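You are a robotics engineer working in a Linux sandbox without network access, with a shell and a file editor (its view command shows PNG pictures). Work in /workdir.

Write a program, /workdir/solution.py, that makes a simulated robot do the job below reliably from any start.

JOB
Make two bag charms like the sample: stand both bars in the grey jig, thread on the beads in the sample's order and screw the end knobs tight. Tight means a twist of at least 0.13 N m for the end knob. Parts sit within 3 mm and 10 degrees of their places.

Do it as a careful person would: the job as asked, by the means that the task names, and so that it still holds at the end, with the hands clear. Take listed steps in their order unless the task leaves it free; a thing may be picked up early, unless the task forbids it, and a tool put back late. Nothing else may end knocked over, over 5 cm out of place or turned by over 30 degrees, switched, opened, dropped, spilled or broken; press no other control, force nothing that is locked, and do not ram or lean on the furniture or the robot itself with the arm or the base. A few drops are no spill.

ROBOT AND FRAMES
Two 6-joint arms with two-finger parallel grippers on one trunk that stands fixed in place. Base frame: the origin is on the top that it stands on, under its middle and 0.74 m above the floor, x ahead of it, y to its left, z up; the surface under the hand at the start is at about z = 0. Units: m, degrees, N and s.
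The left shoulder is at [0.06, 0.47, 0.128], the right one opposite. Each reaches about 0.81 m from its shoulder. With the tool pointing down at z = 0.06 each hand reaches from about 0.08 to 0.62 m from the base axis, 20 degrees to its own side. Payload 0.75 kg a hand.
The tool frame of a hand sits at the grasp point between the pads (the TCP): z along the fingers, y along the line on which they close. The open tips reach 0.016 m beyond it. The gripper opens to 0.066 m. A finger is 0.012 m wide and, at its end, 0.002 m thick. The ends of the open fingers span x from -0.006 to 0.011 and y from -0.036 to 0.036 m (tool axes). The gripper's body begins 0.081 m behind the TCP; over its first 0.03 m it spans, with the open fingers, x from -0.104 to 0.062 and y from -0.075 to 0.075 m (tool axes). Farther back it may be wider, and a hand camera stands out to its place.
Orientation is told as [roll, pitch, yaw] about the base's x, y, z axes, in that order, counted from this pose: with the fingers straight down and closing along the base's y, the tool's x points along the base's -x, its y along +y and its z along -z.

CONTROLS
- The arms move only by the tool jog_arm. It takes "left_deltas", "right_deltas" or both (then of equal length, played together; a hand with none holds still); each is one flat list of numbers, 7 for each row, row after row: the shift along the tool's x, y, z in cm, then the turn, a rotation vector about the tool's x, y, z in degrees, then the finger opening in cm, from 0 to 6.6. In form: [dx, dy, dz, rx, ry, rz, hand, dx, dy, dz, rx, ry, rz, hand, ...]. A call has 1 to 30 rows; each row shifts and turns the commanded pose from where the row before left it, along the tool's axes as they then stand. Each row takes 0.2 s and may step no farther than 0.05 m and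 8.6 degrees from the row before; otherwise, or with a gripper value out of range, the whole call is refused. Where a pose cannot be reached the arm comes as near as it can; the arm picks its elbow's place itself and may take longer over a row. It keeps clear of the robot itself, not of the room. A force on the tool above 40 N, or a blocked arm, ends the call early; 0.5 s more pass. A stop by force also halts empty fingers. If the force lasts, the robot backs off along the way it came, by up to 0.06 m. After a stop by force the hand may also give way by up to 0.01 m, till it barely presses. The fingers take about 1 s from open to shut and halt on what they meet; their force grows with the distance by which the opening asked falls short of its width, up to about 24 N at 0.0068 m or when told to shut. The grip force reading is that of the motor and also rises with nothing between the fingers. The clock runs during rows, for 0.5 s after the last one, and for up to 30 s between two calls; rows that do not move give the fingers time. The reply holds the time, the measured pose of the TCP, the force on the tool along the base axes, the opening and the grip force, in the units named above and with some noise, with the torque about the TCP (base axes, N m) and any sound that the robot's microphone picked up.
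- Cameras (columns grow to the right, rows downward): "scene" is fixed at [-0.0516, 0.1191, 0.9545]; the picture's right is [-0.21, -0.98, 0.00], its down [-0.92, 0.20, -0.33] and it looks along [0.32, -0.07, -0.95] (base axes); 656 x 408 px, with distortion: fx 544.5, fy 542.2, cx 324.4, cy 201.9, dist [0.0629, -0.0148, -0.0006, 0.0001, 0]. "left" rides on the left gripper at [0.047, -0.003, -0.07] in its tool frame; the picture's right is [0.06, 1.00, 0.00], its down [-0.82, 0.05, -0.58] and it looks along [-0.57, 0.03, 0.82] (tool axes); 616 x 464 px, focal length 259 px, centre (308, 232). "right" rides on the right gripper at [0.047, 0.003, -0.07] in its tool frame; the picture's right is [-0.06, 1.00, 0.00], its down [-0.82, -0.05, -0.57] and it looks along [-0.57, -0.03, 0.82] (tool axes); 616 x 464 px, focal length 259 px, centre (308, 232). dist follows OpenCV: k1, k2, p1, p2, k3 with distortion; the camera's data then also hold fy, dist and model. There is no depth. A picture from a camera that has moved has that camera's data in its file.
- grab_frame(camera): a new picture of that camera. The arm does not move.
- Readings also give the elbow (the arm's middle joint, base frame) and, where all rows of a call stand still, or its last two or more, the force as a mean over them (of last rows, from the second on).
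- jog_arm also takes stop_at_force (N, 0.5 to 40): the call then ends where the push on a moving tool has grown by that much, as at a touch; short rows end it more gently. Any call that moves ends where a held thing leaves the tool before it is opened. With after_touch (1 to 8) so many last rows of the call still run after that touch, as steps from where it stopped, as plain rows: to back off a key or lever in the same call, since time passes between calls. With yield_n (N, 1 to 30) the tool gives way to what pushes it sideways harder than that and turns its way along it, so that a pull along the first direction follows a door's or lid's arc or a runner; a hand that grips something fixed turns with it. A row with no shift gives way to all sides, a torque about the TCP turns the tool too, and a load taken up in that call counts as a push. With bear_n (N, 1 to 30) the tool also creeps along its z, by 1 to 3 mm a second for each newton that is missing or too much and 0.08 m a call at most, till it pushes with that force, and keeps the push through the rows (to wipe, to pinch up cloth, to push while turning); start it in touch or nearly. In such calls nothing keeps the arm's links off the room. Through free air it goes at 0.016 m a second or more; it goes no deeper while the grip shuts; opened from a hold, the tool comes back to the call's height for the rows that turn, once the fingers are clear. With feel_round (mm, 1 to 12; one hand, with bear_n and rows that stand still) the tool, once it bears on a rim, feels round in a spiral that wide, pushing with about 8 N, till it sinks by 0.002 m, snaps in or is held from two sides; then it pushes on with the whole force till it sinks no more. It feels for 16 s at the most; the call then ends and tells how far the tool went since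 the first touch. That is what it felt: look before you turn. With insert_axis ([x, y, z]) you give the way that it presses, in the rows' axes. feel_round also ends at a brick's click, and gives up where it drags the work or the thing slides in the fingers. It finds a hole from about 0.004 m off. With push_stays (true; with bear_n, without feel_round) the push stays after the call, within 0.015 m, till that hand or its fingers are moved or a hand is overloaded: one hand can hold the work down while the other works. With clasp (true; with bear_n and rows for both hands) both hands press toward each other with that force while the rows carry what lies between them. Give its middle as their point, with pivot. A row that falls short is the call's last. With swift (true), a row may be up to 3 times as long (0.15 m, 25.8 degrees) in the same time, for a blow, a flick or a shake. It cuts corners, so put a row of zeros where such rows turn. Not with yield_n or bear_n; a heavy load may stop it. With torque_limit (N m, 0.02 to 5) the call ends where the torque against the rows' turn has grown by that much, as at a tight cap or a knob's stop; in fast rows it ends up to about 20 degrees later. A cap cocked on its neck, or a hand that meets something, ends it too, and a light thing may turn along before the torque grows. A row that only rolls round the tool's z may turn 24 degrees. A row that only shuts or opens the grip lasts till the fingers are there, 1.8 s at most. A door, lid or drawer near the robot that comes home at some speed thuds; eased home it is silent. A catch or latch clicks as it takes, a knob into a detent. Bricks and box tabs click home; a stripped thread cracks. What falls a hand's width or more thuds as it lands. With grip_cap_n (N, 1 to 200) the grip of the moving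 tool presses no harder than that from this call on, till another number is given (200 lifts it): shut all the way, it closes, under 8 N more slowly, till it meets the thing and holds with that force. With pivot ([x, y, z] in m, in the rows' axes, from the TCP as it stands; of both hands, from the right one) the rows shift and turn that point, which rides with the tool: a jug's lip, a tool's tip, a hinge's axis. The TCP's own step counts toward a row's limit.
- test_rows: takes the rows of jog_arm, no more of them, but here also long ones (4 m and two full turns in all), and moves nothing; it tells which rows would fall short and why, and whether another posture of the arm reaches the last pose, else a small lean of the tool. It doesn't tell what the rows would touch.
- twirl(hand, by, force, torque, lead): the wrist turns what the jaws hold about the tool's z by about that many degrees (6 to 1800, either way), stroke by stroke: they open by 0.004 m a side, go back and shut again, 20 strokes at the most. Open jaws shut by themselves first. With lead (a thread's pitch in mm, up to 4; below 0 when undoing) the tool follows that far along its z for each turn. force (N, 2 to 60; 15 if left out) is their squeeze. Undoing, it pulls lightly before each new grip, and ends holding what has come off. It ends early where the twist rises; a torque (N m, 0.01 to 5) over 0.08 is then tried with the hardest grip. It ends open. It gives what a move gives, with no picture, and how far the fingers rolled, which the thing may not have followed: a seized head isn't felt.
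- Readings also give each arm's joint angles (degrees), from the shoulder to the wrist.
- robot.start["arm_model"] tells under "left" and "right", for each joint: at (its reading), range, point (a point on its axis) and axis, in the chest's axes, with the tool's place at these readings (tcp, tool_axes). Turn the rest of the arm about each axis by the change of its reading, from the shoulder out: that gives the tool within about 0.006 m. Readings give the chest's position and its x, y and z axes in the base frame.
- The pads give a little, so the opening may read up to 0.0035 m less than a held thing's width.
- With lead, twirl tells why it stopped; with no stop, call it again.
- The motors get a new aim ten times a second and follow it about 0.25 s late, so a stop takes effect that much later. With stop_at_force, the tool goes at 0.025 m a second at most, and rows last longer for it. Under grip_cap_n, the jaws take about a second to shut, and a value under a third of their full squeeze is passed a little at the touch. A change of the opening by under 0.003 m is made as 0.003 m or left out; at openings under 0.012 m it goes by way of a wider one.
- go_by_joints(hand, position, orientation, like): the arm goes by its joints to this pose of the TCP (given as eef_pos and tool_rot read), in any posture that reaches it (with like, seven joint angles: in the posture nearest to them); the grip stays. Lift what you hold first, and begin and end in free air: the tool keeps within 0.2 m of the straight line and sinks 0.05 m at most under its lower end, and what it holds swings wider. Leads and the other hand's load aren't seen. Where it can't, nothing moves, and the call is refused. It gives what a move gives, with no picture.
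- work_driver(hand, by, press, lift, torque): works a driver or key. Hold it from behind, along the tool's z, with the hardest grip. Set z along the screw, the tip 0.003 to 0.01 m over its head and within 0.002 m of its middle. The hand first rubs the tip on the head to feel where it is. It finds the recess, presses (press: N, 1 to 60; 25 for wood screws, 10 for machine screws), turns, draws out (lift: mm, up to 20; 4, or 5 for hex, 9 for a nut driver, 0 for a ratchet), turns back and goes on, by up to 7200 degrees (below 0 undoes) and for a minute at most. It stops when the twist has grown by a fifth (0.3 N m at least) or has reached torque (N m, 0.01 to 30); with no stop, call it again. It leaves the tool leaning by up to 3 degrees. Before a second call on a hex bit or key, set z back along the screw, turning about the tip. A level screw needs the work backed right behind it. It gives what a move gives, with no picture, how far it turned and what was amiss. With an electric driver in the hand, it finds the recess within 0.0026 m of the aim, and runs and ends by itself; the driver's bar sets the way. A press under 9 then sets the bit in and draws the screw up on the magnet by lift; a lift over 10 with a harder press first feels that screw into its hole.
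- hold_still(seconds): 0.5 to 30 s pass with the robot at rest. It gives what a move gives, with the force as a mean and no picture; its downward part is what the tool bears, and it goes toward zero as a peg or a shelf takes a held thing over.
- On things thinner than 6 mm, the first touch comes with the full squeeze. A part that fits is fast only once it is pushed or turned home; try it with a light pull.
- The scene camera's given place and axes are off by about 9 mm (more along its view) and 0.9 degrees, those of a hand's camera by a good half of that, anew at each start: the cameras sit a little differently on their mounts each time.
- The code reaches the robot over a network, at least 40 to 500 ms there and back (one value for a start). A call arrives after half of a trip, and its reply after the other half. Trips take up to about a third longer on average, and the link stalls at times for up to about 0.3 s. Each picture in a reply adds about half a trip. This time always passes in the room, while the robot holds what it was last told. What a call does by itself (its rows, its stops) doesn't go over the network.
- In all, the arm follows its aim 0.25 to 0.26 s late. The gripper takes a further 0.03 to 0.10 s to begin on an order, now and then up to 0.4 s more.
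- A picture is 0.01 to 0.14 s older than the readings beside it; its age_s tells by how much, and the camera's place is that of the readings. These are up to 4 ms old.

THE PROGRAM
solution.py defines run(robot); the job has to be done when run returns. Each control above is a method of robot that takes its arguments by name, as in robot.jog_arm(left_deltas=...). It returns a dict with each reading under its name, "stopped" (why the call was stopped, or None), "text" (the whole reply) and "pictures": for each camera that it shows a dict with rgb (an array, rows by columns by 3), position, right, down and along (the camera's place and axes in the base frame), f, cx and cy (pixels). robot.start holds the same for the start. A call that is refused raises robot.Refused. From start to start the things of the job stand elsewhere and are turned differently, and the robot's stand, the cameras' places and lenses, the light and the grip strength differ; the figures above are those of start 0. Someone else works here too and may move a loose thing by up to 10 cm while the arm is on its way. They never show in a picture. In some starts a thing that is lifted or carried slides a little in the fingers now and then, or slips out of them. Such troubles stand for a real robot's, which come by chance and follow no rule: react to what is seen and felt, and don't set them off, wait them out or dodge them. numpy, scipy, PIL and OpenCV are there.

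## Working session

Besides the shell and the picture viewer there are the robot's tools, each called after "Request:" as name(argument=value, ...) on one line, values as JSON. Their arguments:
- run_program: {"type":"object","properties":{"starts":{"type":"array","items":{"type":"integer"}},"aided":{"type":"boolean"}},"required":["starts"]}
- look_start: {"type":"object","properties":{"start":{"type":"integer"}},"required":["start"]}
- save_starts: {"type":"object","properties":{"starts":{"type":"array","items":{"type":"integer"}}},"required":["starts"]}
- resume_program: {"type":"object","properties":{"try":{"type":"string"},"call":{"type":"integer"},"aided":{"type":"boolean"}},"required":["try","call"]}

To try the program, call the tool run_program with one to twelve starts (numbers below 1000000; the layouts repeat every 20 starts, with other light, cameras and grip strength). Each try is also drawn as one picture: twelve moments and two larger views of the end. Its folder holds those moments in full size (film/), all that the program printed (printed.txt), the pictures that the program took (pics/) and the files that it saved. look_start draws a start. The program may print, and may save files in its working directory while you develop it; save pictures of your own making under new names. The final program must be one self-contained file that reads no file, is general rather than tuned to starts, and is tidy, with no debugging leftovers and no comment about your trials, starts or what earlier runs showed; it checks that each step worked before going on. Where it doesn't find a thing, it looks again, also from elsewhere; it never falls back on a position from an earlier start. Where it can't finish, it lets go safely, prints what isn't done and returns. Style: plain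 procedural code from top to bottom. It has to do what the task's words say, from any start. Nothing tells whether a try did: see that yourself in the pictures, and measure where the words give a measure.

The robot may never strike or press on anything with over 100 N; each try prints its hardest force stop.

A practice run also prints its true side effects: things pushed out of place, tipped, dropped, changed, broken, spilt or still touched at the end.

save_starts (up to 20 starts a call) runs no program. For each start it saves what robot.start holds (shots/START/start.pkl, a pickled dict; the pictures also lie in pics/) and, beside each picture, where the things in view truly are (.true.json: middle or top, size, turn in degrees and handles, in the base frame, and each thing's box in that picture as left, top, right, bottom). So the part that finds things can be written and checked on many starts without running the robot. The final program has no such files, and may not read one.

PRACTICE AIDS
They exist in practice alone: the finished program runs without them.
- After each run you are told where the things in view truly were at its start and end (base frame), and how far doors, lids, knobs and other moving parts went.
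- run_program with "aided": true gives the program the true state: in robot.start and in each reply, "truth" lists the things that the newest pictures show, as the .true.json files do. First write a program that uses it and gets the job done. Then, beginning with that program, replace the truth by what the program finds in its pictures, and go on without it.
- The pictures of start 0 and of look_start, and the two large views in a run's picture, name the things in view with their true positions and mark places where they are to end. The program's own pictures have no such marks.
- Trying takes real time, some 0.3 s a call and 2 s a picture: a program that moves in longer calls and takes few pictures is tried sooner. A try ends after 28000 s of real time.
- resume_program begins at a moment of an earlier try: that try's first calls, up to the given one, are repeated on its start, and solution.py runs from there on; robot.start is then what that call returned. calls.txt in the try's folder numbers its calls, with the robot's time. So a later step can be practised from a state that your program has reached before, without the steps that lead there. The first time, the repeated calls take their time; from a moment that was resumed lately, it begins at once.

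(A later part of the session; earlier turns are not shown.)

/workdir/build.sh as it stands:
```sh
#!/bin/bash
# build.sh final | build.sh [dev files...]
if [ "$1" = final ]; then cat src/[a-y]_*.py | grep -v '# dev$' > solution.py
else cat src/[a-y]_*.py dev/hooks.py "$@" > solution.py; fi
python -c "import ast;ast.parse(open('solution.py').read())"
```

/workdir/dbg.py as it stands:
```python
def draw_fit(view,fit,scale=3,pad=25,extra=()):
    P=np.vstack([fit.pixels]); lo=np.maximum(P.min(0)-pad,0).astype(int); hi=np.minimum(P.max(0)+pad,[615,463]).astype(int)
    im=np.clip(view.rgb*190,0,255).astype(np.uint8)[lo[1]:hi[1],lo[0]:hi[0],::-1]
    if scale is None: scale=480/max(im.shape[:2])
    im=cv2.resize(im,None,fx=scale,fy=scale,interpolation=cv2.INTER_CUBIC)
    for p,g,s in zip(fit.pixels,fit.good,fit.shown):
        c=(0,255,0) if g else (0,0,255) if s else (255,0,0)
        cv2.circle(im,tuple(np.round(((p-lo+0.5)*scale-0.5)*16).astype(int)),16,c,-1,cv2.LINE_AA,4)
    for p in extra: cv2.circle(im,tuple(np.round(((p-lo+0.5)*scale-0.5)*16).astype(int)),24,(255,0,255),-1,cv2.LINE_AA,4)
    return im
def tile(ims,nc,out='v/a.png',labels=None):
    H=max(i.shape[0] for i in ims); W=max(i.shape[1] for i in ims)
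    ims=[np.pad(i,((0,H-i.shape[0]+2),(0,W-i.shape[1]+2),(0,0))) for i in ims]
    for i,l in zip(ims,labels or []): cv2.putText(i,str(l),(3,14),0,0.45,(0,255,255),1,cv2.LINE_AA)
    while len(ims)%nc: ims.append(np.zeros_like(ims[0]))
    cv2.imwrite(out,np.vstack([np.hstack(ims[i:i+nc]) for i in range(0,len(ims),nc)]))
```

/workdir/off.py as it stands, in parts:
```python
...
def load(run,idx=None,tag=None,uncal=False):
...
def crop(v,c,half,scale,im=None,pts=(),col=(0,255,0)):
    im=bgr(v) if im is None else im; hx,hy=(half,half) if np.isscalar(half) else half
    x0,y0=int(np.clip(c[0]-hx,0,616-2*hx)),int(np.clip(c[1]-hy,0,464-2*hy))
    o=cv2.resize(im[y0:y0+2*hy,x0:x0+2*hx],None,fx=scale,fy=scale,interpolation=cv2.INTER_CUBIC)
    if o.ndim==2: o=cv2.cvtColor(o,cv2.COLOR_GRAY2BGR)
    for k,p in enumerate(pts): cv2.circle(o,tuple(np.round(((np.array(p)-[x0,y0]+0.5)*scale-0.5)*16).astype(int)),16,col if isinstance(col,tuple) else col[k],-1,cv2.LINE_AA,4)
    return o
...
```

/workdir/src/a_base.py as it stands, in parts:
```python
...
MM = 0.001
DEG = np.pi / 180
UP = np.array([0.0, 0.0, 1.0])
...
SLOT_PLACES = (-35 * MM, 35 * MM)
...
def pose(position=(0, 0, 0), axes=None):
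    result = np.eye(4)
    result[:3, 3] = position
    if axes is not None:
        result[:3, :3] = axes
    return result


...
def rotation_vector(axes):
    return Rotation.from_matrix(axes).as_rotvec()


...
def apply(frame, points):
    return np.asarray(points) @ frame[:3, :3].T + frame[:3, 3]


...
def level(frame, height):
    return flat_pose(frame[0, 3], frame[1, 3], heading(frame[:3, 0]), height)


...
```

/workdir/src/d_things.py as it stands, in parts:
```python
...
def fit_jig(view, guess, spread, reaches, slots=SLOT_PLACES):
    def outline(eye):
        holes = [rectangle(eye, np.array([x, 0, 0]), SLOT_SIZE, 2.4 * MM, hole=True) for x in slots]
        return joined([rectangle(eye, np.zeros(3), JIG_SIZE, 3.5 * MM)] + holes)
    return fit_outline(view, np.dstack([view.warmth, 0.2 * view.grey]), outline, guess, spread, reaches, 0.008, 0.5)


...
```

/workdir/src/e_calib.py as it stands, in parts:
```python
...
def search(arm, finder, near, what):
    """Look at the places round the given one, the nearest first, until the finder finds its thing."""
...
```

```bash
cd /workdir; for s in 0 3; do grep -h " over \| on \|THREADED" runs/015_start$s/printed.txt | python -c "
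import sys,re
line=''
for l in sys.stdin:
    if 'THREADED' in l: print(line, '|', l.split('THREADED')[1].strip()[:34]); line=''; continue
    m=re.search(r'(over|on -?\d+) miss out/side/up \[(.*?)\].*Fz (\S+)',l)
    if not m: continue
    a=[float(x) for x in m.group(2).split()]
    if m.group(1)=='over' and line: print(line); line=''
    if m.group(1)=='over': line=l.split(']')[0]+'] '
    line+='%s(%.1f %.1f %.1f F%.0f) '%(m.group(1).replace('on ',''),*a,float(m.group(3)))
print(line)
"; done
```

```text
[133 212s v44] over(0.0 -0.9 -0.6 F2) -1(0.1 0.9 -1.6 F4) 3(-0.2 0.3 0.3 F4) 7(0.4 0.7 3.3 F-1) 12(0.7 0.9 4.0 F4) 20(-0.4 -1.0 3.0 F5)  | teal fit 0.57 c0.70 s0.75 [-0.8  -
[159 238s v51] over(-1.2 -0.2 -2.5 F-6) -1(0.5 -0.5 2.1 F1) 3(2.8 -0.1 2.5 F8) 7(2.2 0.5 4.1 F11) 12(-1.7 0.1 -2.6 F4) 20(-0.8 -0.9 -1.7 F5)  | white fit 0.47 c0.50 s0.66 [-0.42 
[191 273s v60] over(-0.6 0.1 0.9 F-5) -1(0.8 -1.5 2.6 F4) 3(2.7 0.5 3.4 F11) 7(1.2 -0.9 7.1 F13) 
[203 284s v62] over(0.6 0.3 0.0 F3) -1(-0.5 0.1 -1.4 F1) 3(-0.3 0.2 1.0 F5) 7(0.8 0.2 0.8 F4) 12(-0.1 0.2 -2.4 F-2) 20(0.5 -0.8 0.8 F1)  | pink fit 0.33 c0.72 s0.61 [-0.07 -
[226 307s v69] over(-0.3 0.8 -0.2 F3) -1(-0.3 0.9 -0.3 F3) 3(0.5 0.4 0.3 F3) 7(-0.1 0.5 1.8 F2) 12(-0.5 0.4 4.5 F6) 
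[236 316s v71] over(-0.6 0.0 0.5 F4) -1(0.5 1.1 0.4 F4) 3(0.8 -0.1 3.4 F3) 7(-0.2 -0.1 1.2 F4) 12(0.1 -0.1 2.7 F5) 20(-0.4 0.1 3.0 F5)  | yellow fit 0.45 c0.80 s0.66 [-0.76
[259 339s v78] over(-0.0 0.4 -0.4 F3) -1(1.1 1.8 -0.5 F2) 3(-1.1 -1.3 -2.2 F3) 7(-0.2 -0.8 1.0 F3) 12(-0.5 0.6 2.3 F5) 20(0.3 -0.4 0.8 F5)  | blue fit 0.15 c0.66 s0.51 [-0.38 -
[296 380s v90] over(-0.1 0.6 0.4 F3) -1(0.2 -1.0 1.3 F2) 3(-0.0 0.5 -0.8 F2) 7(0.1 0.9 1.3 F2) 12(0.2 0.7 4.1 F4) 20(0.7 0.5 2.7 F4)  | teal fit 0.55 c0.70 s0.71 [-0.73 -
[319 404s v97] over(-0.8 0.5 0.6 F3) -1(-0.6 -0.5 1.1 F2) 3(0.4 0.8 -0.2 F4) 7(0.1 0.5 3.5 F4) 12(-0.8 0.5 2.0 F4) 20(-0.2 -0.5 2.1 F3)  | white fit 0.82 c0.90 s0.86 [-0.67 
[343 428s v104] over(-0.1 -0.7 -0.9 F2) -1(0.3 -1.6 -0.4 F3) 3(0.1 -0.8 2.8 F7) 7(2.9 -0.2 6.8 F14) 
[352 436s v106] over(0.2 -0.4 1.6 F4) -1(-0.4 -0.2 -2.9 F1) 3(-0.6 0.2 0.6 F-0) 7(0.4 -0.7 2.5 F5) 12(0.1 -0.5 0.3 F5) 20(0.2 0.0 2.7 F4)  | pink fit 0.75 c0.86 s0.79 [-0.5  -
[375 460s v113] over(-0.7 0.0 0.9 F2) -1(-0.2 -0.5 3.0 F4) 3(-0.5 -0.6 0.8 F5) 7(-0.5 -0.7 0.3 F4) 12(0.5 0.5 -0.8 F5) 20(-0.8 1.1 -1.0 F3)  | yellow fit 0.50 c1.00 s0.79 [ 0.1 
[410 496s v125] over(0.3 0.7 1.1 F4) -1(-0.0 -0.2 3.6 F2) 3(-0.3 -0.4 -2.6 F5) 7(-1.3 0.1 3.2 F-5) 12(1.8 -0.3 1.8 F5) 20(0.2 -0.7 0.0 F4)  | blue fit 0.60 c0.80 s0.85 [-0.14 -
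[434 527s v132] over(0.8 0.4 0.9 F4) -1(-0.2 1.1 -2.0 F5) 2(-0.7 -0.1 -0.1 F1) 5(0.0 -0.1 2.9 F8) 8(3.8 0.2 6.0 F15) 
[446 537s v134] over(-0.1 -0.8 -0.1 F1) -1(-0.3 0.8 0.0 F4) 2(-0.1 1.8 0.5 F5) 5(2.2 -0.8 2.7 F12) 8(2.3 -0.4 6.2 F15) 
[457 547s v136] over(-0.7 -0.1 0.7 F5) -1(-0.1 0.1 0.7 F5) 2(-0.3 -0.1 1.1 F6) 5(0.1 0.1 2.5 F7) 8(-0.0 -0.8 1.1 F4) 
[612 755s v144] over(-0.3 0.0 -0.3 F4) -1(-0.0 0.1 1.4 F6) 2(-0.1 -1.0 0.7 F3) 5(-0.2 -0.6 0.6 F2) 8(-0.2 -0.0 1.6 F5) 
[131 192s v46] over(0.1 -0.5 1.2 F2) -1(-0.2 0.6 0.6 F2) 3(-0.6 1.0 1.1 F3) 7(0.3 0.6 4.8 F3) 
[141 199s v48] over(-0.4 0.5 -0.8 F2) -1(-0.3 1.4 0.5 F3) 3(-0.5 -1.0 -1.1 F4) 7(0.3 -0.6 1.3 F3) 12(0.6 0.3 4.0 F4) 20(0.7 1.3 1.3 F1)  | teal fit 0.72 c0.82 s0.72 [ 0.17  
[167 220s v55] over(-0.5 -0.3 0.8 F-5) -1(1.1 0.6 4.4 F3) 3(-0.2 0.4 -2.1 F4) 7(-0.3 0.4 1.0 F4) 12(0.4 0.3 1.0 F4) 20(-0.1 0.3 -0.1 F4)  | white fit 0.85 c0.89 s0.84 [0.19 0
[193 241s v62] over(1.6 -1.4 4.3 F-4) -1(-0.1 0.7 -1.1 F3) 3(-0.8 -0.2 -1.1 F4) 7(-0.3 0.0 -0.3 F-1) 12(1.1 -0.1 2.2 F5) 20(-0.8 -0.1 -3.7 F0)  | pink fit 0.72 c0.85 s0.76 [-0.01 -
[216 260s v69] over(-0.3 -0.1 0.9 F2) -1(-0.2 0.6 0.2 F1) 3(-0.8 1.2 -1.0 F-2) 7(1.6 -0.4 4.2 F4) 12(-0.9 -0.3 1.8 F2) 20(-0.2 -0.1 5.2 F3)  | yellow fit 0.70 c1.00 s0.80 [-0.26
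[242 282s v76] over(2.0 -1.0 2.5 F0) -1(-0.8 0.8 -1.5 F1) 3(-0.9 -1.6 0.9 F2) 7(1.0 0.0 1.7 F5) 12(-0.7 -0.0 -1.6 F3) 20(0.4 0.0 4.5 F4)  | blue fit 0.42 c0.81 s0.85 [-0.04 -
[268 304s v83] over(0.3 0.8 2.5 F-2) -1(1.3 0.7 1.1 F4) 3(-0.1 -0.7 -0.5 F2) 7(-1.1 0.7 -3.1 F0) 12(-1.1 0.7 0.6 F2) 20(1.7 0.3 2.3 F4)  | teal fit 0.45 c0.84 s0.71 [-0.15 -
[291 324s v90] over(0.6 0.1 -0.8 F4) -1(0.1 1.3 1.2 F4) 3(-1.3 1.0 -7.1 F4) 7(-1.0 -0.2 -1.7 F-2) 12(1.0 -0.8 1.0 F3) 20(-0.6 0.0 1.0 F4)  | white fit 0.75 c0.89 s0.86 [ 0.12 
[314 342s v97] over(-0.1 0.8 0.1 F1) -1(-0.6 0.2 0.6 F4) 3(-0.7 -0.1 0.5 F2) 7(1.7 -0.0 1.3 F4) 12(-0.3 -0.1 -2.3 F2) 20(-0.3 -0.2 1.6 F4)  | pink fit 0.72 c0.88 s0.81 [-0.07  
[339 363s v104] over(-0.8 -0.0 -0.6 F-4) -1(0.9 -0.1 3.6 F4) 3(0.9 0.2 1.6 F4) 7(-0.8 -0.7 0.0 F4) 12(-0.0 0.4 0.3 F4) 20(0.8 0.0 1.2 F4)  | yellow fit 0.72 c0.96 s0.80 [-0.27
[362 382s v111] over(0.4 -0.7 -0.7 F0) -1(-0.9 -0.1 -1.6 F2) 3(-0.6 0.1 -0.7 F2) 7(0.8 0.2 3.3 F3) 12(-0.4 0.6 2.1 F4) 20(0.1 0.2 1.5 F4)  | blue fit 0.55 c0.81 s0.83 [-0.35 -
[388 408s v118] over(0.4 -0.6 -0.3 F4) -1(-0.3 -0.8 -2.0 F3) 2(-0.4 -0.3 0.3 F5) 5(-0.4 0.1 1.5 F4) 8(-0.2 0.6 0.9 F5) 
```

```bash
cd /workdir; cat > t32.py <<'E'
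from off import *
import re
for run in sys.argv[1:]:
    V=load(run,tag='set_on_bar')
    log=open(glob.glob('runs/'+run+'*')[0]+'/printed.txt').read()
    for k,v in V.items():
        m=re.search(r'v%d\]   held [\d.]+ c[\d.]+ s[\d.]+ w [\d.]+ \[(.*?)\] \[(.*?)\]'%k,log)
        if not m or not re.search(r'v%d\]   bar shows'%k,log): continue
        h=np.array(m.group(1).split(),float)*MM; d=np.array(m.group(2).split(),float)
        spread = np.array([4 * MM, 4 * MM, 1.5 * MM, 0.25 * DEG, 0.25 * DEG, 2 * DEG])
        f=fit_jig(v,v.job.jig,spread,(8,5,3,2,2),[])
        mine=apply(v.tool,h)
        tips=[apply(level(f.pose,0.024),[p,0,0.082]) for p in SLOT_PLACES]
        tip=min(tips,key=lambda t:np.linalg.norm(t-mine))
        things=[t for t in v.truth if 'bead' in t['name'] or 'knob' in t['name']]
        b=min(things,key=lambda t:np.linalg.norm(np.array(t['centre'])-mine))
        bar=min([t for t in v.truth if t['name']=='charm bar'],key=lambda t:np.linalg.norm(np.array(t['centre'])[:2]-mine[:2]))
        ttip=np.array(bar['centre'])+[0,0,0.049]
        y=v.tool[:3,1]; x=np.cross(y,UP); A=np.array([x,y,UP])
        print(k,v.arm.name[0],b['name'][:6],'true',A@(np.array(b['centre'])-ttip)/MM,'mine',A@(mine-tip)/MM,'err',A@(np.array(b['centre'])-ttip-mine+tip)/MM,'bar tilt',bar['tilt'],'jig tilt',(rotation_vector(f.pose[:3,:3]@level(f.pose,0)[:3,:3].T)@A.T/DEG)[:2], 'fit',d)
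E
python t32.py 015_start0 015_start3
```

```text
44 l teal b true [ 0.69  1.96 30.  ] mine [ 0.28  3.39 30.28] err [ 0.41 -1.43 -0.28] bar tilt 0 jig tilt [ 0.01 -0.02] fit [-0.05 -0.14  0.22  2.6 ]
51 l white  true [ 1.24 -2.3  27.  ] mine [ 1.55 -2.2  27.58] err [-0.31 -0.1  -0.58] bar tilt 0 jig tilt [0.02 0.02] fit [ 0.2  -0.16 -0.24  0.77]
60 l pink b true [ 0.94 -0.02 34.  ] mine [-1.02  0.64 34.97] err [ 1.97 -0.67 -0.97] bar tilt 0 jig tilt [0.01 0.  ] fit [ 0.48 -0.15 -0.46  1.03]
62 l pink b true [ 2.82 -1.2  32.  ] mine [ 1.29 -0.92 32.92] err [ 1.54 -0.28 -0.92] bar tilt 0 jig tilt [ 0.02 -0.01] fit [ 0.33 -0.2  -0.16  2.36]
69 l yellow true [ 1.57 -1.55 29.  ] mine [ 2.07 -1.28 29.65] err [-0.5  -0.27 -0.65] bar tilt 0 jig tilt [0.03 0.  ] fit [ 0.2  -0.11 -0.02  1.72]
71 l yellow true [ 2.84 -1.14 32.  ] mine [ 2.14 -1.17 32.22] err [ 0.69  0.03 -0.22] bar tilt 0 jig tilt [ 0.02 -0.02] fit [ 0.23 -0.13 -0.04  1.84]
78 l blue b true [-1.32 -3.75 30.  ] mine [-0.93 -3.46 30.42] err [-0.39 -0.28 -0.42] bar tilt 0 jig tilt [0.04 0.  ] fit [ 0.13 -0.17 -0.36  1.42]
90 l teal b true [ 2.41  1.63 27.  ] mine [ 1.71  2.07 28.49] err [ 0.71 -0.44 -1.49] bar tilt 0 jig tilt [0.06 0.01] fit [-0.06 -0.05 -0.9   2.76]
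97 l white  true [ 3.15  0.5  27.  ] mine [ 2.05  0.81 26.1 ] err [ 1.1  -0.31  0.9 ] bar tilt 0 jig tilt [0.07 0.01] fit [ 0.3  -0.03  1.28  0.8 ]
104 l pink b true [-0.74  1.16 31.  ] mine [-0.77  1.8  31.47] err [ 0.03 -0.63 -0.47] bar tilt 0 jig tilt [ 0.07 -0.  ] fit [ 0.18 -0.2   0.25 -1.02]
106 l pink b true [ 2.18  0.35 33.  ] mine [ 1.64  0.63 33.42] err [ 0.54 -0.28 -0.42] bar tilt 0 jig tilt [ 0.09 -0.  ] fit [ 0.19 -0.21  0.24 -0.72]
113 l yellow true [ 2.91 -0.57 23.  ] mine [ 3.02  0.14 24.09] err [-0.11 -0.7  -1.09] bar tilt 0 jig tilt [0.05 0.01] fit [ 0.35 -0.01 -0.07 -0.46]
125 l blue b true [ 2.91 -0.66 29.  ] mine [ 1.89  0.53 28.8 ] err [ 1.02 -1.19  0.2 ] bar tilt 0 jig tilt [0.05 0.  ] fit [ 0.17 -0.21  1.58  0.08]
132 r end kn true [-1.52 -4.31 34.  ] mine [-0.01 -4.62 33.51] err [-1.51  0.31  0.49] bar tilt 0 jig tilt [0.02 0.02] fit [-0.18 -0.37  0.77  2.67]
134 r end kn true [-2.65  0.94 34.  ] mine [ 0.5   1.65 33.12] err [-3.15 -0.71  0.88] bar tilt 0 jig tilt [0.01 0.01] fit [-0.13 -0.42  0.73  3.02]
136 r end kn true [-3.15 -0.42 33.  ] mine [-0.95  0.28 31.87] err [-2.2  -0.71  1.13] bar tilt 0 jig tilt [0.04 0.06] fit [-0.13 -0.39  0.66  2.37]
144 r end kn true [-4.64  1.5  32.  ] mine [-2.78  1.88 30.31] err [-1.86 -0.38  1.69] bar tilt 0 jig tilt [-0.01  0.01] fit [-0.13 -0.59  0.81  0.83]
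46 l teal b true [ 0.74  2.14 28.  ] mine [ 1.2   1.68 26.55] err [-0.47  0.46  1.45] bar tilt 0 jig tilt [ 0.01 -0.01] fit [-0.28  0.98  0.8   1.91]
48 l teal b true [-3.16  0.3  34.  ] mine [-1.39  0.25 33.04] err [-1.77  0.05  0.96] bar tilt 0 jig tilt [ 0.01 -0.  ] fit [-0.31  0.96  0.8   2.17]
55 l white  true [-1.87  0.96 27.  ] mine [-2.05  0.59 26.58] err [0.18 0.37 0.42] bar tilt 0 jig tilt [ 0.01 -0.  ] fit [-0.05  0.95  0.25  0.9 ]
62 l pink b true [-1.29 -0.56 31.  ] mine [-1.43 -0.51 30.75] err [ 0.14 -0.05  0.25] bar tilt 0 jig tilt [ 0.01 -0.  ] fit [0.12 0.92 0.29 1.48]
69 l yellow true [-0.71 -1.9  28.  ] mine [-0.1  -2.57 27.13] err [-0.61  0.67  0.87] bar tilt 0 jig tilt [ 0.02 -0.01] fit [-0.08  0.94  0.47  1.46]
76 l blue b true [-0.7  -1.72 30.  ] mine [-0.53 -1.88 28.41] err [-0.17  0.15  1.59] bar tilt 0 jig tilt [0.01 0.01] fit [-0.37  0.97  1.39  1.76]
83 l teal b true [-2.83  1.18 27.  ] mine [-3.11  0.14 25.8 ] err [0.28 1.04 1.2 ] bar tilt 0 jig tilt [-0.    0.04] fit [-0.11  0.65  0.5  -0.48]
90 l white  true [ 0.95 -0.39 30.  ] mine [ 0.69 -0.87 30.69] err [ 0.25  0.48 -0.69] bar tilt 0 jig tilt [-0.    0.03] fit [0.06 0.89 0.11 0.74]
97 l pink b true [-1.91 -2.59 28.  ] mine [-2.58 -3.9  27.72] err [0.67 1.31 0.28] bar tilt 0 jig tilt [-0.    0.03] fit [-0.22  0.91  1.19  0.95]
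104 l yellow true [-0.96 -2.93 24.  ] mine [-2.17 -4.19 22.76] err [1.21 1.26 1.24] bar tilt 0 jig tilt [-0.    0.04] fit [0.08 0.72 1.96 1.11]
111 l blue b true [-1.23  2.54 31.  ] mine [-1.93  2.07 29.53] err [0.7  0.48 1.47] bar tilt 0 jig tilt [0.   0.02] fit [-0.12  0.88  1.61 -1.5 ]
118 r end kn true [-0.86  3.87 33.  ] mine [-0.08  1.99 31.86] err [-0.78  1.88  1.14] bar tilt 0 jig tilt [ 0.11 -0.  ] fit [ 0.11  0.93  0.64 -2.35]
```

```bash
cd /workdir; grep -n "" runs/015_start3/printed.txt | sed -n '/\[388 408s/,$p' | cut -c1-150 | awk 'NR<16 || NR>48'
```

```text
253:[388 408s v118]  over miss out/side/up [ 0.37 -0.63 -0.35] rot [-0.   0.1 -0.2] Fz 4.4 w 14.0
254:[389 409s v118]  on -1 miss out/side/up [-0.33 -0.8  -2.04] rot [0.  0.  0.5] Fz 2.8 w 14.0
255:[390 410s v118]  on 2 miss out/side/up [-0.38 -0.27  0.27] rot [-0.1 -0.  -0.2] Fz 4.6 w 14.0
256:[391 410s v118]  on 5 miss out/side/up [-0.4   0.15  1.46] rot [ 0.   0.2 -0.2] Fz 3.5 w 14.0
257:[392 411s v118]  on 8 miss out/side/up [-0.16  0.57  0.92] rot [ 0.3 -0.1  0.4] Fz 5.0 w 14.0
258:[393 411s v119]   held 0.80 c0.89 s0.80 w 14.0 [-0.05  0.   11.59] [ 0.13  0.97  0.58 -1.94] true-tool [  5.  -4. -10.] tilt 0
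259:[398 418s v120]   jig 0.79 n63 [ 0.    0.87 -0.61 -0.01 -0.04  0.07]
260:[402 422s v120]  regrip miss out/side/up [0.2  0.42 0.26] rot [ 0.1 -0.1 -0. ] Fz 0.0 w 25.9
261:[404 424s v120]    stroke 0 roll -60.3 Tz 0.01 [0.99 0.46 1.03] w 14.0
262:[405 425s v120]    stroke 0 roll -20.3 Tz 0.06 [1.49 0.57 0.94] w 14.0
263:[406 426s v120]    stroke 0 roll 19.5 Tz 0.03 [2.29 0.77 0.93] w 14.0
264:[407 427s v120]    stroke 0 roll 59.7 Tz 0.0 [2.49 0.37 0.83] w 14.0
265:[408 428s v120]    stroke 0 roll 99.4 Tz 0.01 [2.39 0.07 0.64] w 14.0
266:[415 437s v120]  regrip miss out/side/up [0.4  0.81 0.65] rot [-0.  0. -0.] Fz 0.0 w 25.9
267:[417 439s v120]    stroke 1 roll -59.6 Tz 0.06 [-0.11  0.14  0.64] w 13.8
301:[477 512s v120]    stroke 6 roll 99.7 Tz 0.03 [ 0.51 -0.29  0.25] w 14.0
302:[480 516s v120]  regrip miss out/side/up [-0.45  0.07  0.75] rot [-0.  0. -0.] Fz -1.0 w 26.2
303:[482 518s v120]    stroke 7 roll -60.6 Tz 0.02 [ 0.7  -0.08  1.55] w 14.0
304:[483 520s v120]    stroke 7 roll -20.4 Tz 0.03 [ 0.8  -0.17  1.75] w 14.0
305:[484 521s v120]    stroke 7 roll 19.4 Tz 0.04 [1.   0.14 1.95] w 14.0
306:[485 522s v120]    stroke 7 roll 59.5 Tz 0.01 [ 1.2  -0.06  1.95] w 14.0
307:[486 523s v120]    stroke 7 roll 99.7 Tz 0.02 [ 1.   -0.36  1.85] w 14.0
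308:[490 528s v120]  regrip miss out/side/up [-0.03  0.43  0.04] rot [-0.   0.1 -0. ] Fz 3.6 w 25.9
309:[492 531s v120]    stroke 8 roll -60.9 Tz 0.02 [-0.08 -0.2  -0.13] w 14.0
310:[493 532s v120]    stroke 8 roll -20.7 Tz 0.04 [ 0.43 -0.1  -0.22] w 14.0
311:[494 533s v120]    stroke 8 roll 19.4 Tz 0.01 [ 0.53 -0.29 -0.12] w 14.0
312:[495 534s v120]    stroke 8 roll 59.4 Tz 0.0 [ 0.63 -0.39 -0.22] w 14.0
313:[496 535s v120]    stroke 8 roll 99.1 Tz 0.01 [ 0.73 -0.49 -0.32] w 14.0
314:[499 540s v120]  regrip miss out/side/up [-0.31  0.65 -0.04] rot [-0.  0. -0.] Fz -0.2 w 25.9
315:[501 543s v120]    stroke 9 roll -60.0 Tz 0.01 [-0.08 -0.51  0.05] w 14.0
316:[502 544s v120]    stroke 9 roll -20.0 Tz 0.02 [-0.08 -0.31  0.15] w 14.0
317:[503 545s v120]    stroke 9 roll 20.0 Tz 0.01 [ 0.02 -0.21  0.15] w 14.0
318:[504 546s v120]    stroke 9 roll 60.2 Tz 0.0 [ 0.12 -0.21  0.05] w 14.0
319:[505 548s v120]    stroke 9 roll 100.4 Tz -0.01 [ 0.13 -0.21  0.14] w 14.0
320:[508 553s v120]  regrip miss out/side/up [-0.22  0.35  0.95] rot [0.2 0.  0. ] Fz -2.8 w 26.2
321:[510 555s v120]    stroke 10 roll -60.4 Tz 0.03 [ 0.21 -0.4   1.04] w 13.8
322:[511 556s v120]    stroke 10 roll -20.9 Tz 0.12 [ 0.31 -0.49  1.05] w 13.8
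323:[512 557s v120]    stroke 10 roll 18.8 Tz 0.16 [ 0.31 -0.69  1.05] w 14.0
324:[513 559s v120]    stroke 10 roll 58.9 Tz 0.1 [-0.09 -0.59  1.15] w 14.0
325:   [call 514 stopped: stopped in row 3 (right hand): the held thing left the tool; the commanded pose is now the measured one]
326:[514 560s v120]    stroke 10 roll 99.9 Tz -0.03 [-2.28  0.49  1.05] w 0.0
327:Not finished: a knob part cannot be picked up
328:[538 578s v131] end
```

```bash
cd /workdir; ls runs/015_start3 runs/015_start3/film; sed -n '500,516p' runs/015_start3/calls.txt | cut -c1-200; grep -n "stroke 9\|stroke 10\|stroke 11\|stopped" runs/015_start0/printed.txt | cut -c1-140
```

```text
runs/015_start3:
calls.txt
film
film.png
pics
printed.txt
solution.py
views.pk

runs/015_start3/film:
00_0s.png
01_26s.png
02_60s.png
03_88s.png
04_118s.png
05_166s.png
06_208s.png
07_256s.png
08_317s.png
09_393s.png
10_485s.png
11_578s.png
500 541.6 s jog_arm
501 542.8 s jog_arm
502 544.0 s jog_arm
503 545.2 s jog_arm
504 546.4 s jog_arm
505 547.5 s jog_arm
506 548.3 s jog_arm
507 550.1 s jog_arm
508 552.9 s jog_arm
509 553.9 s jog_arm
510 555.1 s jog_arm
511 556.3 s jog_arm
512 557.4 s jog_arm
513 558.6 s jog_arm
514 560.0 s jog_arm
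515 560.7 s jog_arm
516 562.1 s jog_arm
366:[577 708s v138]    stroke 9 roll -60.1 Tz 0.03 [-0.31  0.32  0.66] w 14.0
367:[578 709s v138]    stroke 9 roll -19.9 Tz 0.07 [-0.51  0.42  0.66] w 14.0
368:[579 711s v138]    stroke 9 roll 19.6 Tz 0.08 [-0.71  0.43  0.77] w 14.0
369:[580 712s v138]    stroke 9 roll 59.9 Tz -0.04 [-1.21  0.92  0.76] w 14.0
370:[581 713s v138]    stroke 9 roll 99.9 Tz 0.08 [-1.11  0.93  0.76] w 14.0
372:[589 724s v138]    stroke 10 roll -60.1 Tz 0.01 [0.13 1.35 0.23] w 13.8
373:[590 725s v138]    stroke 10 roll -20.8 Tz 0.13 [0.63 1.35 0.23] w 14.0
374:[591 726s v138]    stroke 10 roll 19.0 Tz 0.14 [0.33 0.76 0.13] w 14.0
375:[592 728s v138]    stroke 10 roll 59.2 Tz 0.17 [-1.17  0.65 -0.06] w 13.8
376:   [call 593 stopped: stopped in row 3 (right hand): the held thing left the tool; the commanded pose is now the measured one]
377:[593 729s v138]    stroke 10 roll 99.2 Tz 0.04 [-2.68  2.04  0.64] w 0.0
450:[727 912s v146]    stroke 9 roll -60.1 Tz 0.02 [0.11 0.02 1.4 ] w 14.0
451:[728 914s v146]    stroke 9 roll -20.3 Tz 0.04 [0.21 0.13 1.4 ] w 14.0
452:[729 915s v146]    stroke 9 roll 20.0 Tz -0.01 [0.21 0.23 1.5 ] w 14.0
453:[730 916s v146]    stroke 9 roll 59.9 Tz 0.01 [0.31 0.22 1.4 ] w 14.0
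454:[731 918s v146]    stroke 9 roll 99.7 Tz -0.01 [0.72 0.23 1.31] w 14.0
456:[736 925s v146]    stroke 10 roll -60.3 Tz -0.03 [0.01 0.23 1.61] w 13.8
457:[737 926s v146]    stroke 10 roll -20.7 Tz 0.07 [ 0.21 -0.17  1.7 ] w 13.8
458:[738 928s v146]    stroke 10 roll 18.8 Tz 0.14 [0.41 0.02 1.69] w 14.0
459:[739 929s v146]    stroke 10 roll 59.0 Tz 0.09 [-0.29  0.13  1.7 ] w 13.8
460:   [call 740 stopped: stopped in row 3 (right hand): the held thing left the tool; the commanded pose is now the measured one]
461:[740 930s v146]    stroke 10 roll 100.1 Tz 0.03 [-2.7   0.7   1.69] w 0.0
```

```bash
cd /workdir; cat t21.py; python - <<'E'
from off import *
V=load('015_start3',[117,118,119,120,121])
tile([crop(V[k],(308,240),(80,100),3) for k in V],3,labels=[str(k) for k in V])
E
```

```text
from off import *
run=sys.argv[1]; idx=[]
for a in sys.argv[3:]: idx+=list(range(int(a.split('-')[0]),int(a.split('-')[-1])+1))
V=load(run,idx)
tile([crop(V[k],(308,190),(110,110),1.5) for k in idx],int(sys.argv[2]),labels=['%d %s'%(k,V[k].tag[-20:]) for k in idx])
```

View /workdir/v/a.png

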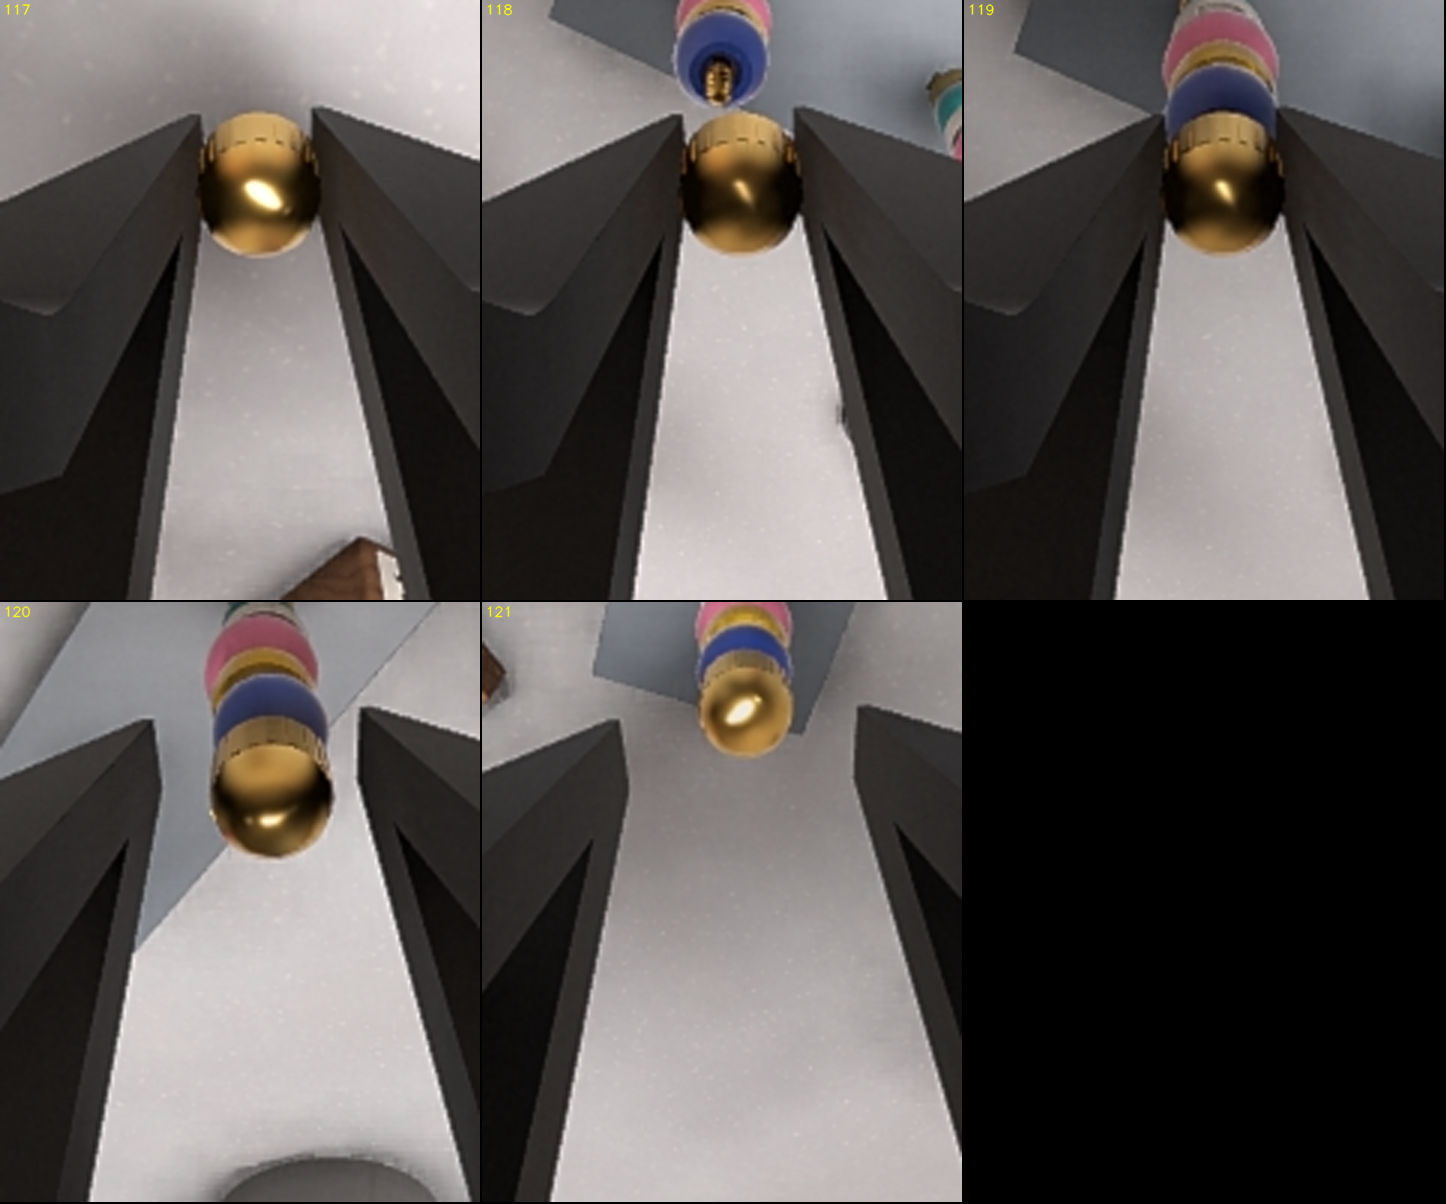

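```bash
cd /workdir; cp solution.py solution_015.py; cat > dev/e4.py <<'E'

def run(robot):
    def show(tag, r, pic=False):
        s = ''
        if pic:
            T = robot.grab_frame(camera='right').get('truth') or []
            s = ' '.join('%s %s y%s t%s' % (t['name'].split()[-1], [round(c * 1000) for c in t['centre']], t['yaw'], t['tilt']) for t in T if ('knob' in t['name'] and t['centre'][2] > 0.05) or 'jig' in t['name'])
        tz = np.mean([r['right_torque'][2]] + [robot.hold_still(seconds=0.5)['right_torque'][2] for _ in range(3)])
        print('%s' % (tag), np.array(r['right_eef_pos']) * 1000, 'roll', r['right_joint angles'][6], 'Tz %.2f %.3f' % (r['right_torque'][2], tz), 'w', r['right_grip_width'], r['right_grip_force'], r['stopped'] or '', s)
        return r
    def rows(deg, n, w, **kw): return robot.jog_arm(right_deltas=[0, 0, 0, 0, 0, deg, w] * n, **kw)
    r = show('0', robot.hold_still(seconds=0.5), True)
    print(r['text'])
    r = show('30', rows(10, 3, 0), True)
    for k in range(14):
        r = show('%d' % (40 + 10 * k), rows(5, 2, 0), True)
        if r['stopped']: break
    r = rows(0, 1, 2.4); show('open', r, True)
E
./build.sh dev/e4.py
```

```text
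(no output)
```

Request:
resume_program(try="015_start3", call=509, aided=true)

```text
start 3: the program ran to its end; ended at 628 s after 85 calls; force stops 0; side effects: none; picture: runs/016_start3/film.png
truly, at the start (base frame, m): beading jig middle [0.248, -0.03, 0.012], turned -56.0 degrees; charm bar middle [0.226, -0.153, 0.055], turned -96.0 degrees; teal bead middle [0.279, 0.228, 0.011], turned 88.0 degrees; white bead middle [0.277, 0.142, 0.009], turned 88.0 degrees; pink bead middle [0.187, 0.23, 0.012], turned 88.0 degrees; yellow bead middle [0.185, 0.144, 0.009], turned 88.0 degrees; blue bead middle [0.186, 0.187, 0.011], turned 88.0 degrees; charm bar middle [0.221, -0.203, 0.055], turned -96.0 degrees; teal bead middle [0.234, 0.272, 0.011], turned 88.0 degrees; white bead middle [0.232, 0.186, 0.009], turned 88.0 degrees; pink bead middle [0.231, 0.143, 0.012], turned 88.0 degrees; yellow bead middle [0.188, 0.273, 0.009], turned 88.0 degrees; blue bead middle [0.278, 0.185, 0.011], turned 88.0 degrees; end knob middle [0.368, -0.206, 0.008], turned 91.0 degrees; end knob middle [0.255, -0.311, 0.008], turned -125.0 degrees; sample charm middle [0.477, -0.057, 0.075], turned -87.0 degrees
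truly, at the end (base frame, m): beading jig middle [0.248, -0.03, 0.012], turned -56.0 degrees; charm bar middle [0.228, -0.001, 0.057], turned -56.0 degrees; teal bead middle [0.267, -0.058, 0.04], turned 106.0 degrees; white bead middle [0.267, -0.059, 0.052], turned 77.0 degrees; pink bead middle [0.228, -0.001, 0.065], turned 106.0 degrees; yellow bead middle [0.267, -0.058, 0.078], turned 74.0 degrees; blue bead middle [0.229, -0.001, 0.089], turned 83.0 degrees; charm bar middle [0.267, -0.059, 0.057], turned -57.0 degrees; teal bead middle [0.229, -0.001, 0.04], turned 115.0 degrees; white bead middle [0.228, -0.001, 0.052], turned 84.0 degrees; pink bead middle [0.267, -0.058, 0.065], turned 51.0 degrees; yellow bead middle [0.229, -0.001, 0.078], turned 75.0 degrees; blue bead middle [0.267, -0.058, 0.089], turned 36.0 degrees; end knob middle [0.267, -0.059, 0.104], turned 80.0 degrees; end knob middle [0.255, -0.311, 0.008], turned -125.0 degrees; bar holder middle [0.222, -0.179, 0.011], turned -96.0 degrees
84
left_grip_force: 0.0
left_joint angles: [15.1, -16.0, 0.0, 94.9, -0.8, 100.7, 14.2]
left_elbow: [0.035, 0.4768, 0.4332]
right_eef_pos: [0.2673, -0.0568, 0.1205]
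right_tool_rot: [-0.6, 1.1, 163.9]
right_force: [2.7, 4.5, 0.3]
right_mean force: [2.33, 4.19, 0.19]
right_torque: [-0.19, 0.2, -0.02]
right_grip_width: 0.0138
right_grip_force: 23.7
right_joint angles: [63.8, 21.7, 0.0, 80.7, -1.1, 76.8, -99.9]
right_elbow: [0.1331, -0.3212, 0.3848]
chest position: [0.0, 0.0, 0.1281]
chest axes: [[1.0, 0.0, 0.0], [0.0, 1.0, 0.0], [0.0, 0.0, 1.0]]
30 [267.4 -56.8 120.5] roll -70.4 Tz 0.03 0.028 w 0.0138 24.0  jig [248, -30, 12] y-56.0 t0 knob [267, -59, 104] y156.0 t0
40 [267.5 -56.9 120.6] roll -60.5 Tz 0.04 0.053 w 0.0138 24.1  jig [248, -30, 12] y-56.0 t0 knob [267, -60, 104] y147.0 t0
50 [267.4 -57.2 121. ] roll -50.6 Tz 0.06 0.060 w 0.0138 24.1  jig [248, -30, 12] y-56.0 t0 knob [267, -60, 104] y137.0 t1
60 [267.2 -56.6 121. ] roll -40.6 Tz 0.09 0.077 w 0.0138 23.8  jig [248, -30, 12] y-56.0 t0 knob [267, -59, 104] y127.0 t1
70 [267.4 -56.6 121.2] roll -30.6 Tz 0.15 0.057 w 0.0138 23.6  jig [248, -30, 12] y-56.0 t0 knob [267, -59, 105] y117.0 t1
80 [267.5 -56.7 121.4] roll -20.8 Tz 0.11 0.092 w 0.0138 23.8  jig [248, -30, 12] y-56.0 t0 knob [267, -60, 105] y108.0 t1
90 [267.5 -57.  121.5] roll -10.8 Tz 0.14 0.088 w 0.0138 24.1  jig [248, -30, 12] y-56.0 t0 knob [266, -60, 105] y98.0 t1
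100 [267.6 -56.1 121.8] roll -1.1 Tz 0.18 0.107 w 0.0138 23.9  jig [248, -30, 12] y-56.0 t0 knob [267, -59, 105] y93.0 t1
110 [267.4 -56.2 121.7] roll 8.8 Tz 0.19 0.138 w 0.014 23.8  jig [248, -30, 12] y-56.0 t0 knob [266, -59, 105] y89.0 t1
120 [267.1 -56.5 121.6] roll 18.6 Tz 0.18 0.145 w 0.014 24.0  jig [248, -30, 12] y-56.0 t0 knob [266, -59, 105] y86.0 t1
130 [267.4 -56.3 121.8] roll 29.1 Tz 0.13 0.083 w 0.014 23.7  jig [248, -30, 12] y-56.0 t0 knob [266, -58, 105] y85.0 t1
140 [267.7 -56.1 121.8] roll 39.2 Tz 0.12 0.092 w 0.014 23.8  jig [248, -30, 12] y-56.0 t0 knob [267, -58, 105] y83.0 t1
150 [267.2 -56.4 121.9] roll 49.1 Tz 0.13 0.098 w 0.0138 24.4  jig [248, -30, 12] y-56.0 t0 knob [267, -58, 105] y82.0 t1
160 [267.4 -55.8 121.8] roll 59.1 Tz 0.11 0.095 w 0.0138 23.5  jig [248, -30, 12] y-56.0 t0 knob [268, -58, 105] y80.0 t1
170 [266.7 -56.4 121.8] roll 68.9 Tz 0.16 0.120 w 0.014 24.3  jig [248, -30, 12] y-56.0 t0 knob [268, -58, 105] y78.0 t0
open [266.7 -56.3 122. ] roll 69.4 Tz -0.01 0.007 w 0.024 0.2  jig [248, -30, 12] y-56.0 t0 knob [267, -59, 104] y80.0 t0
```

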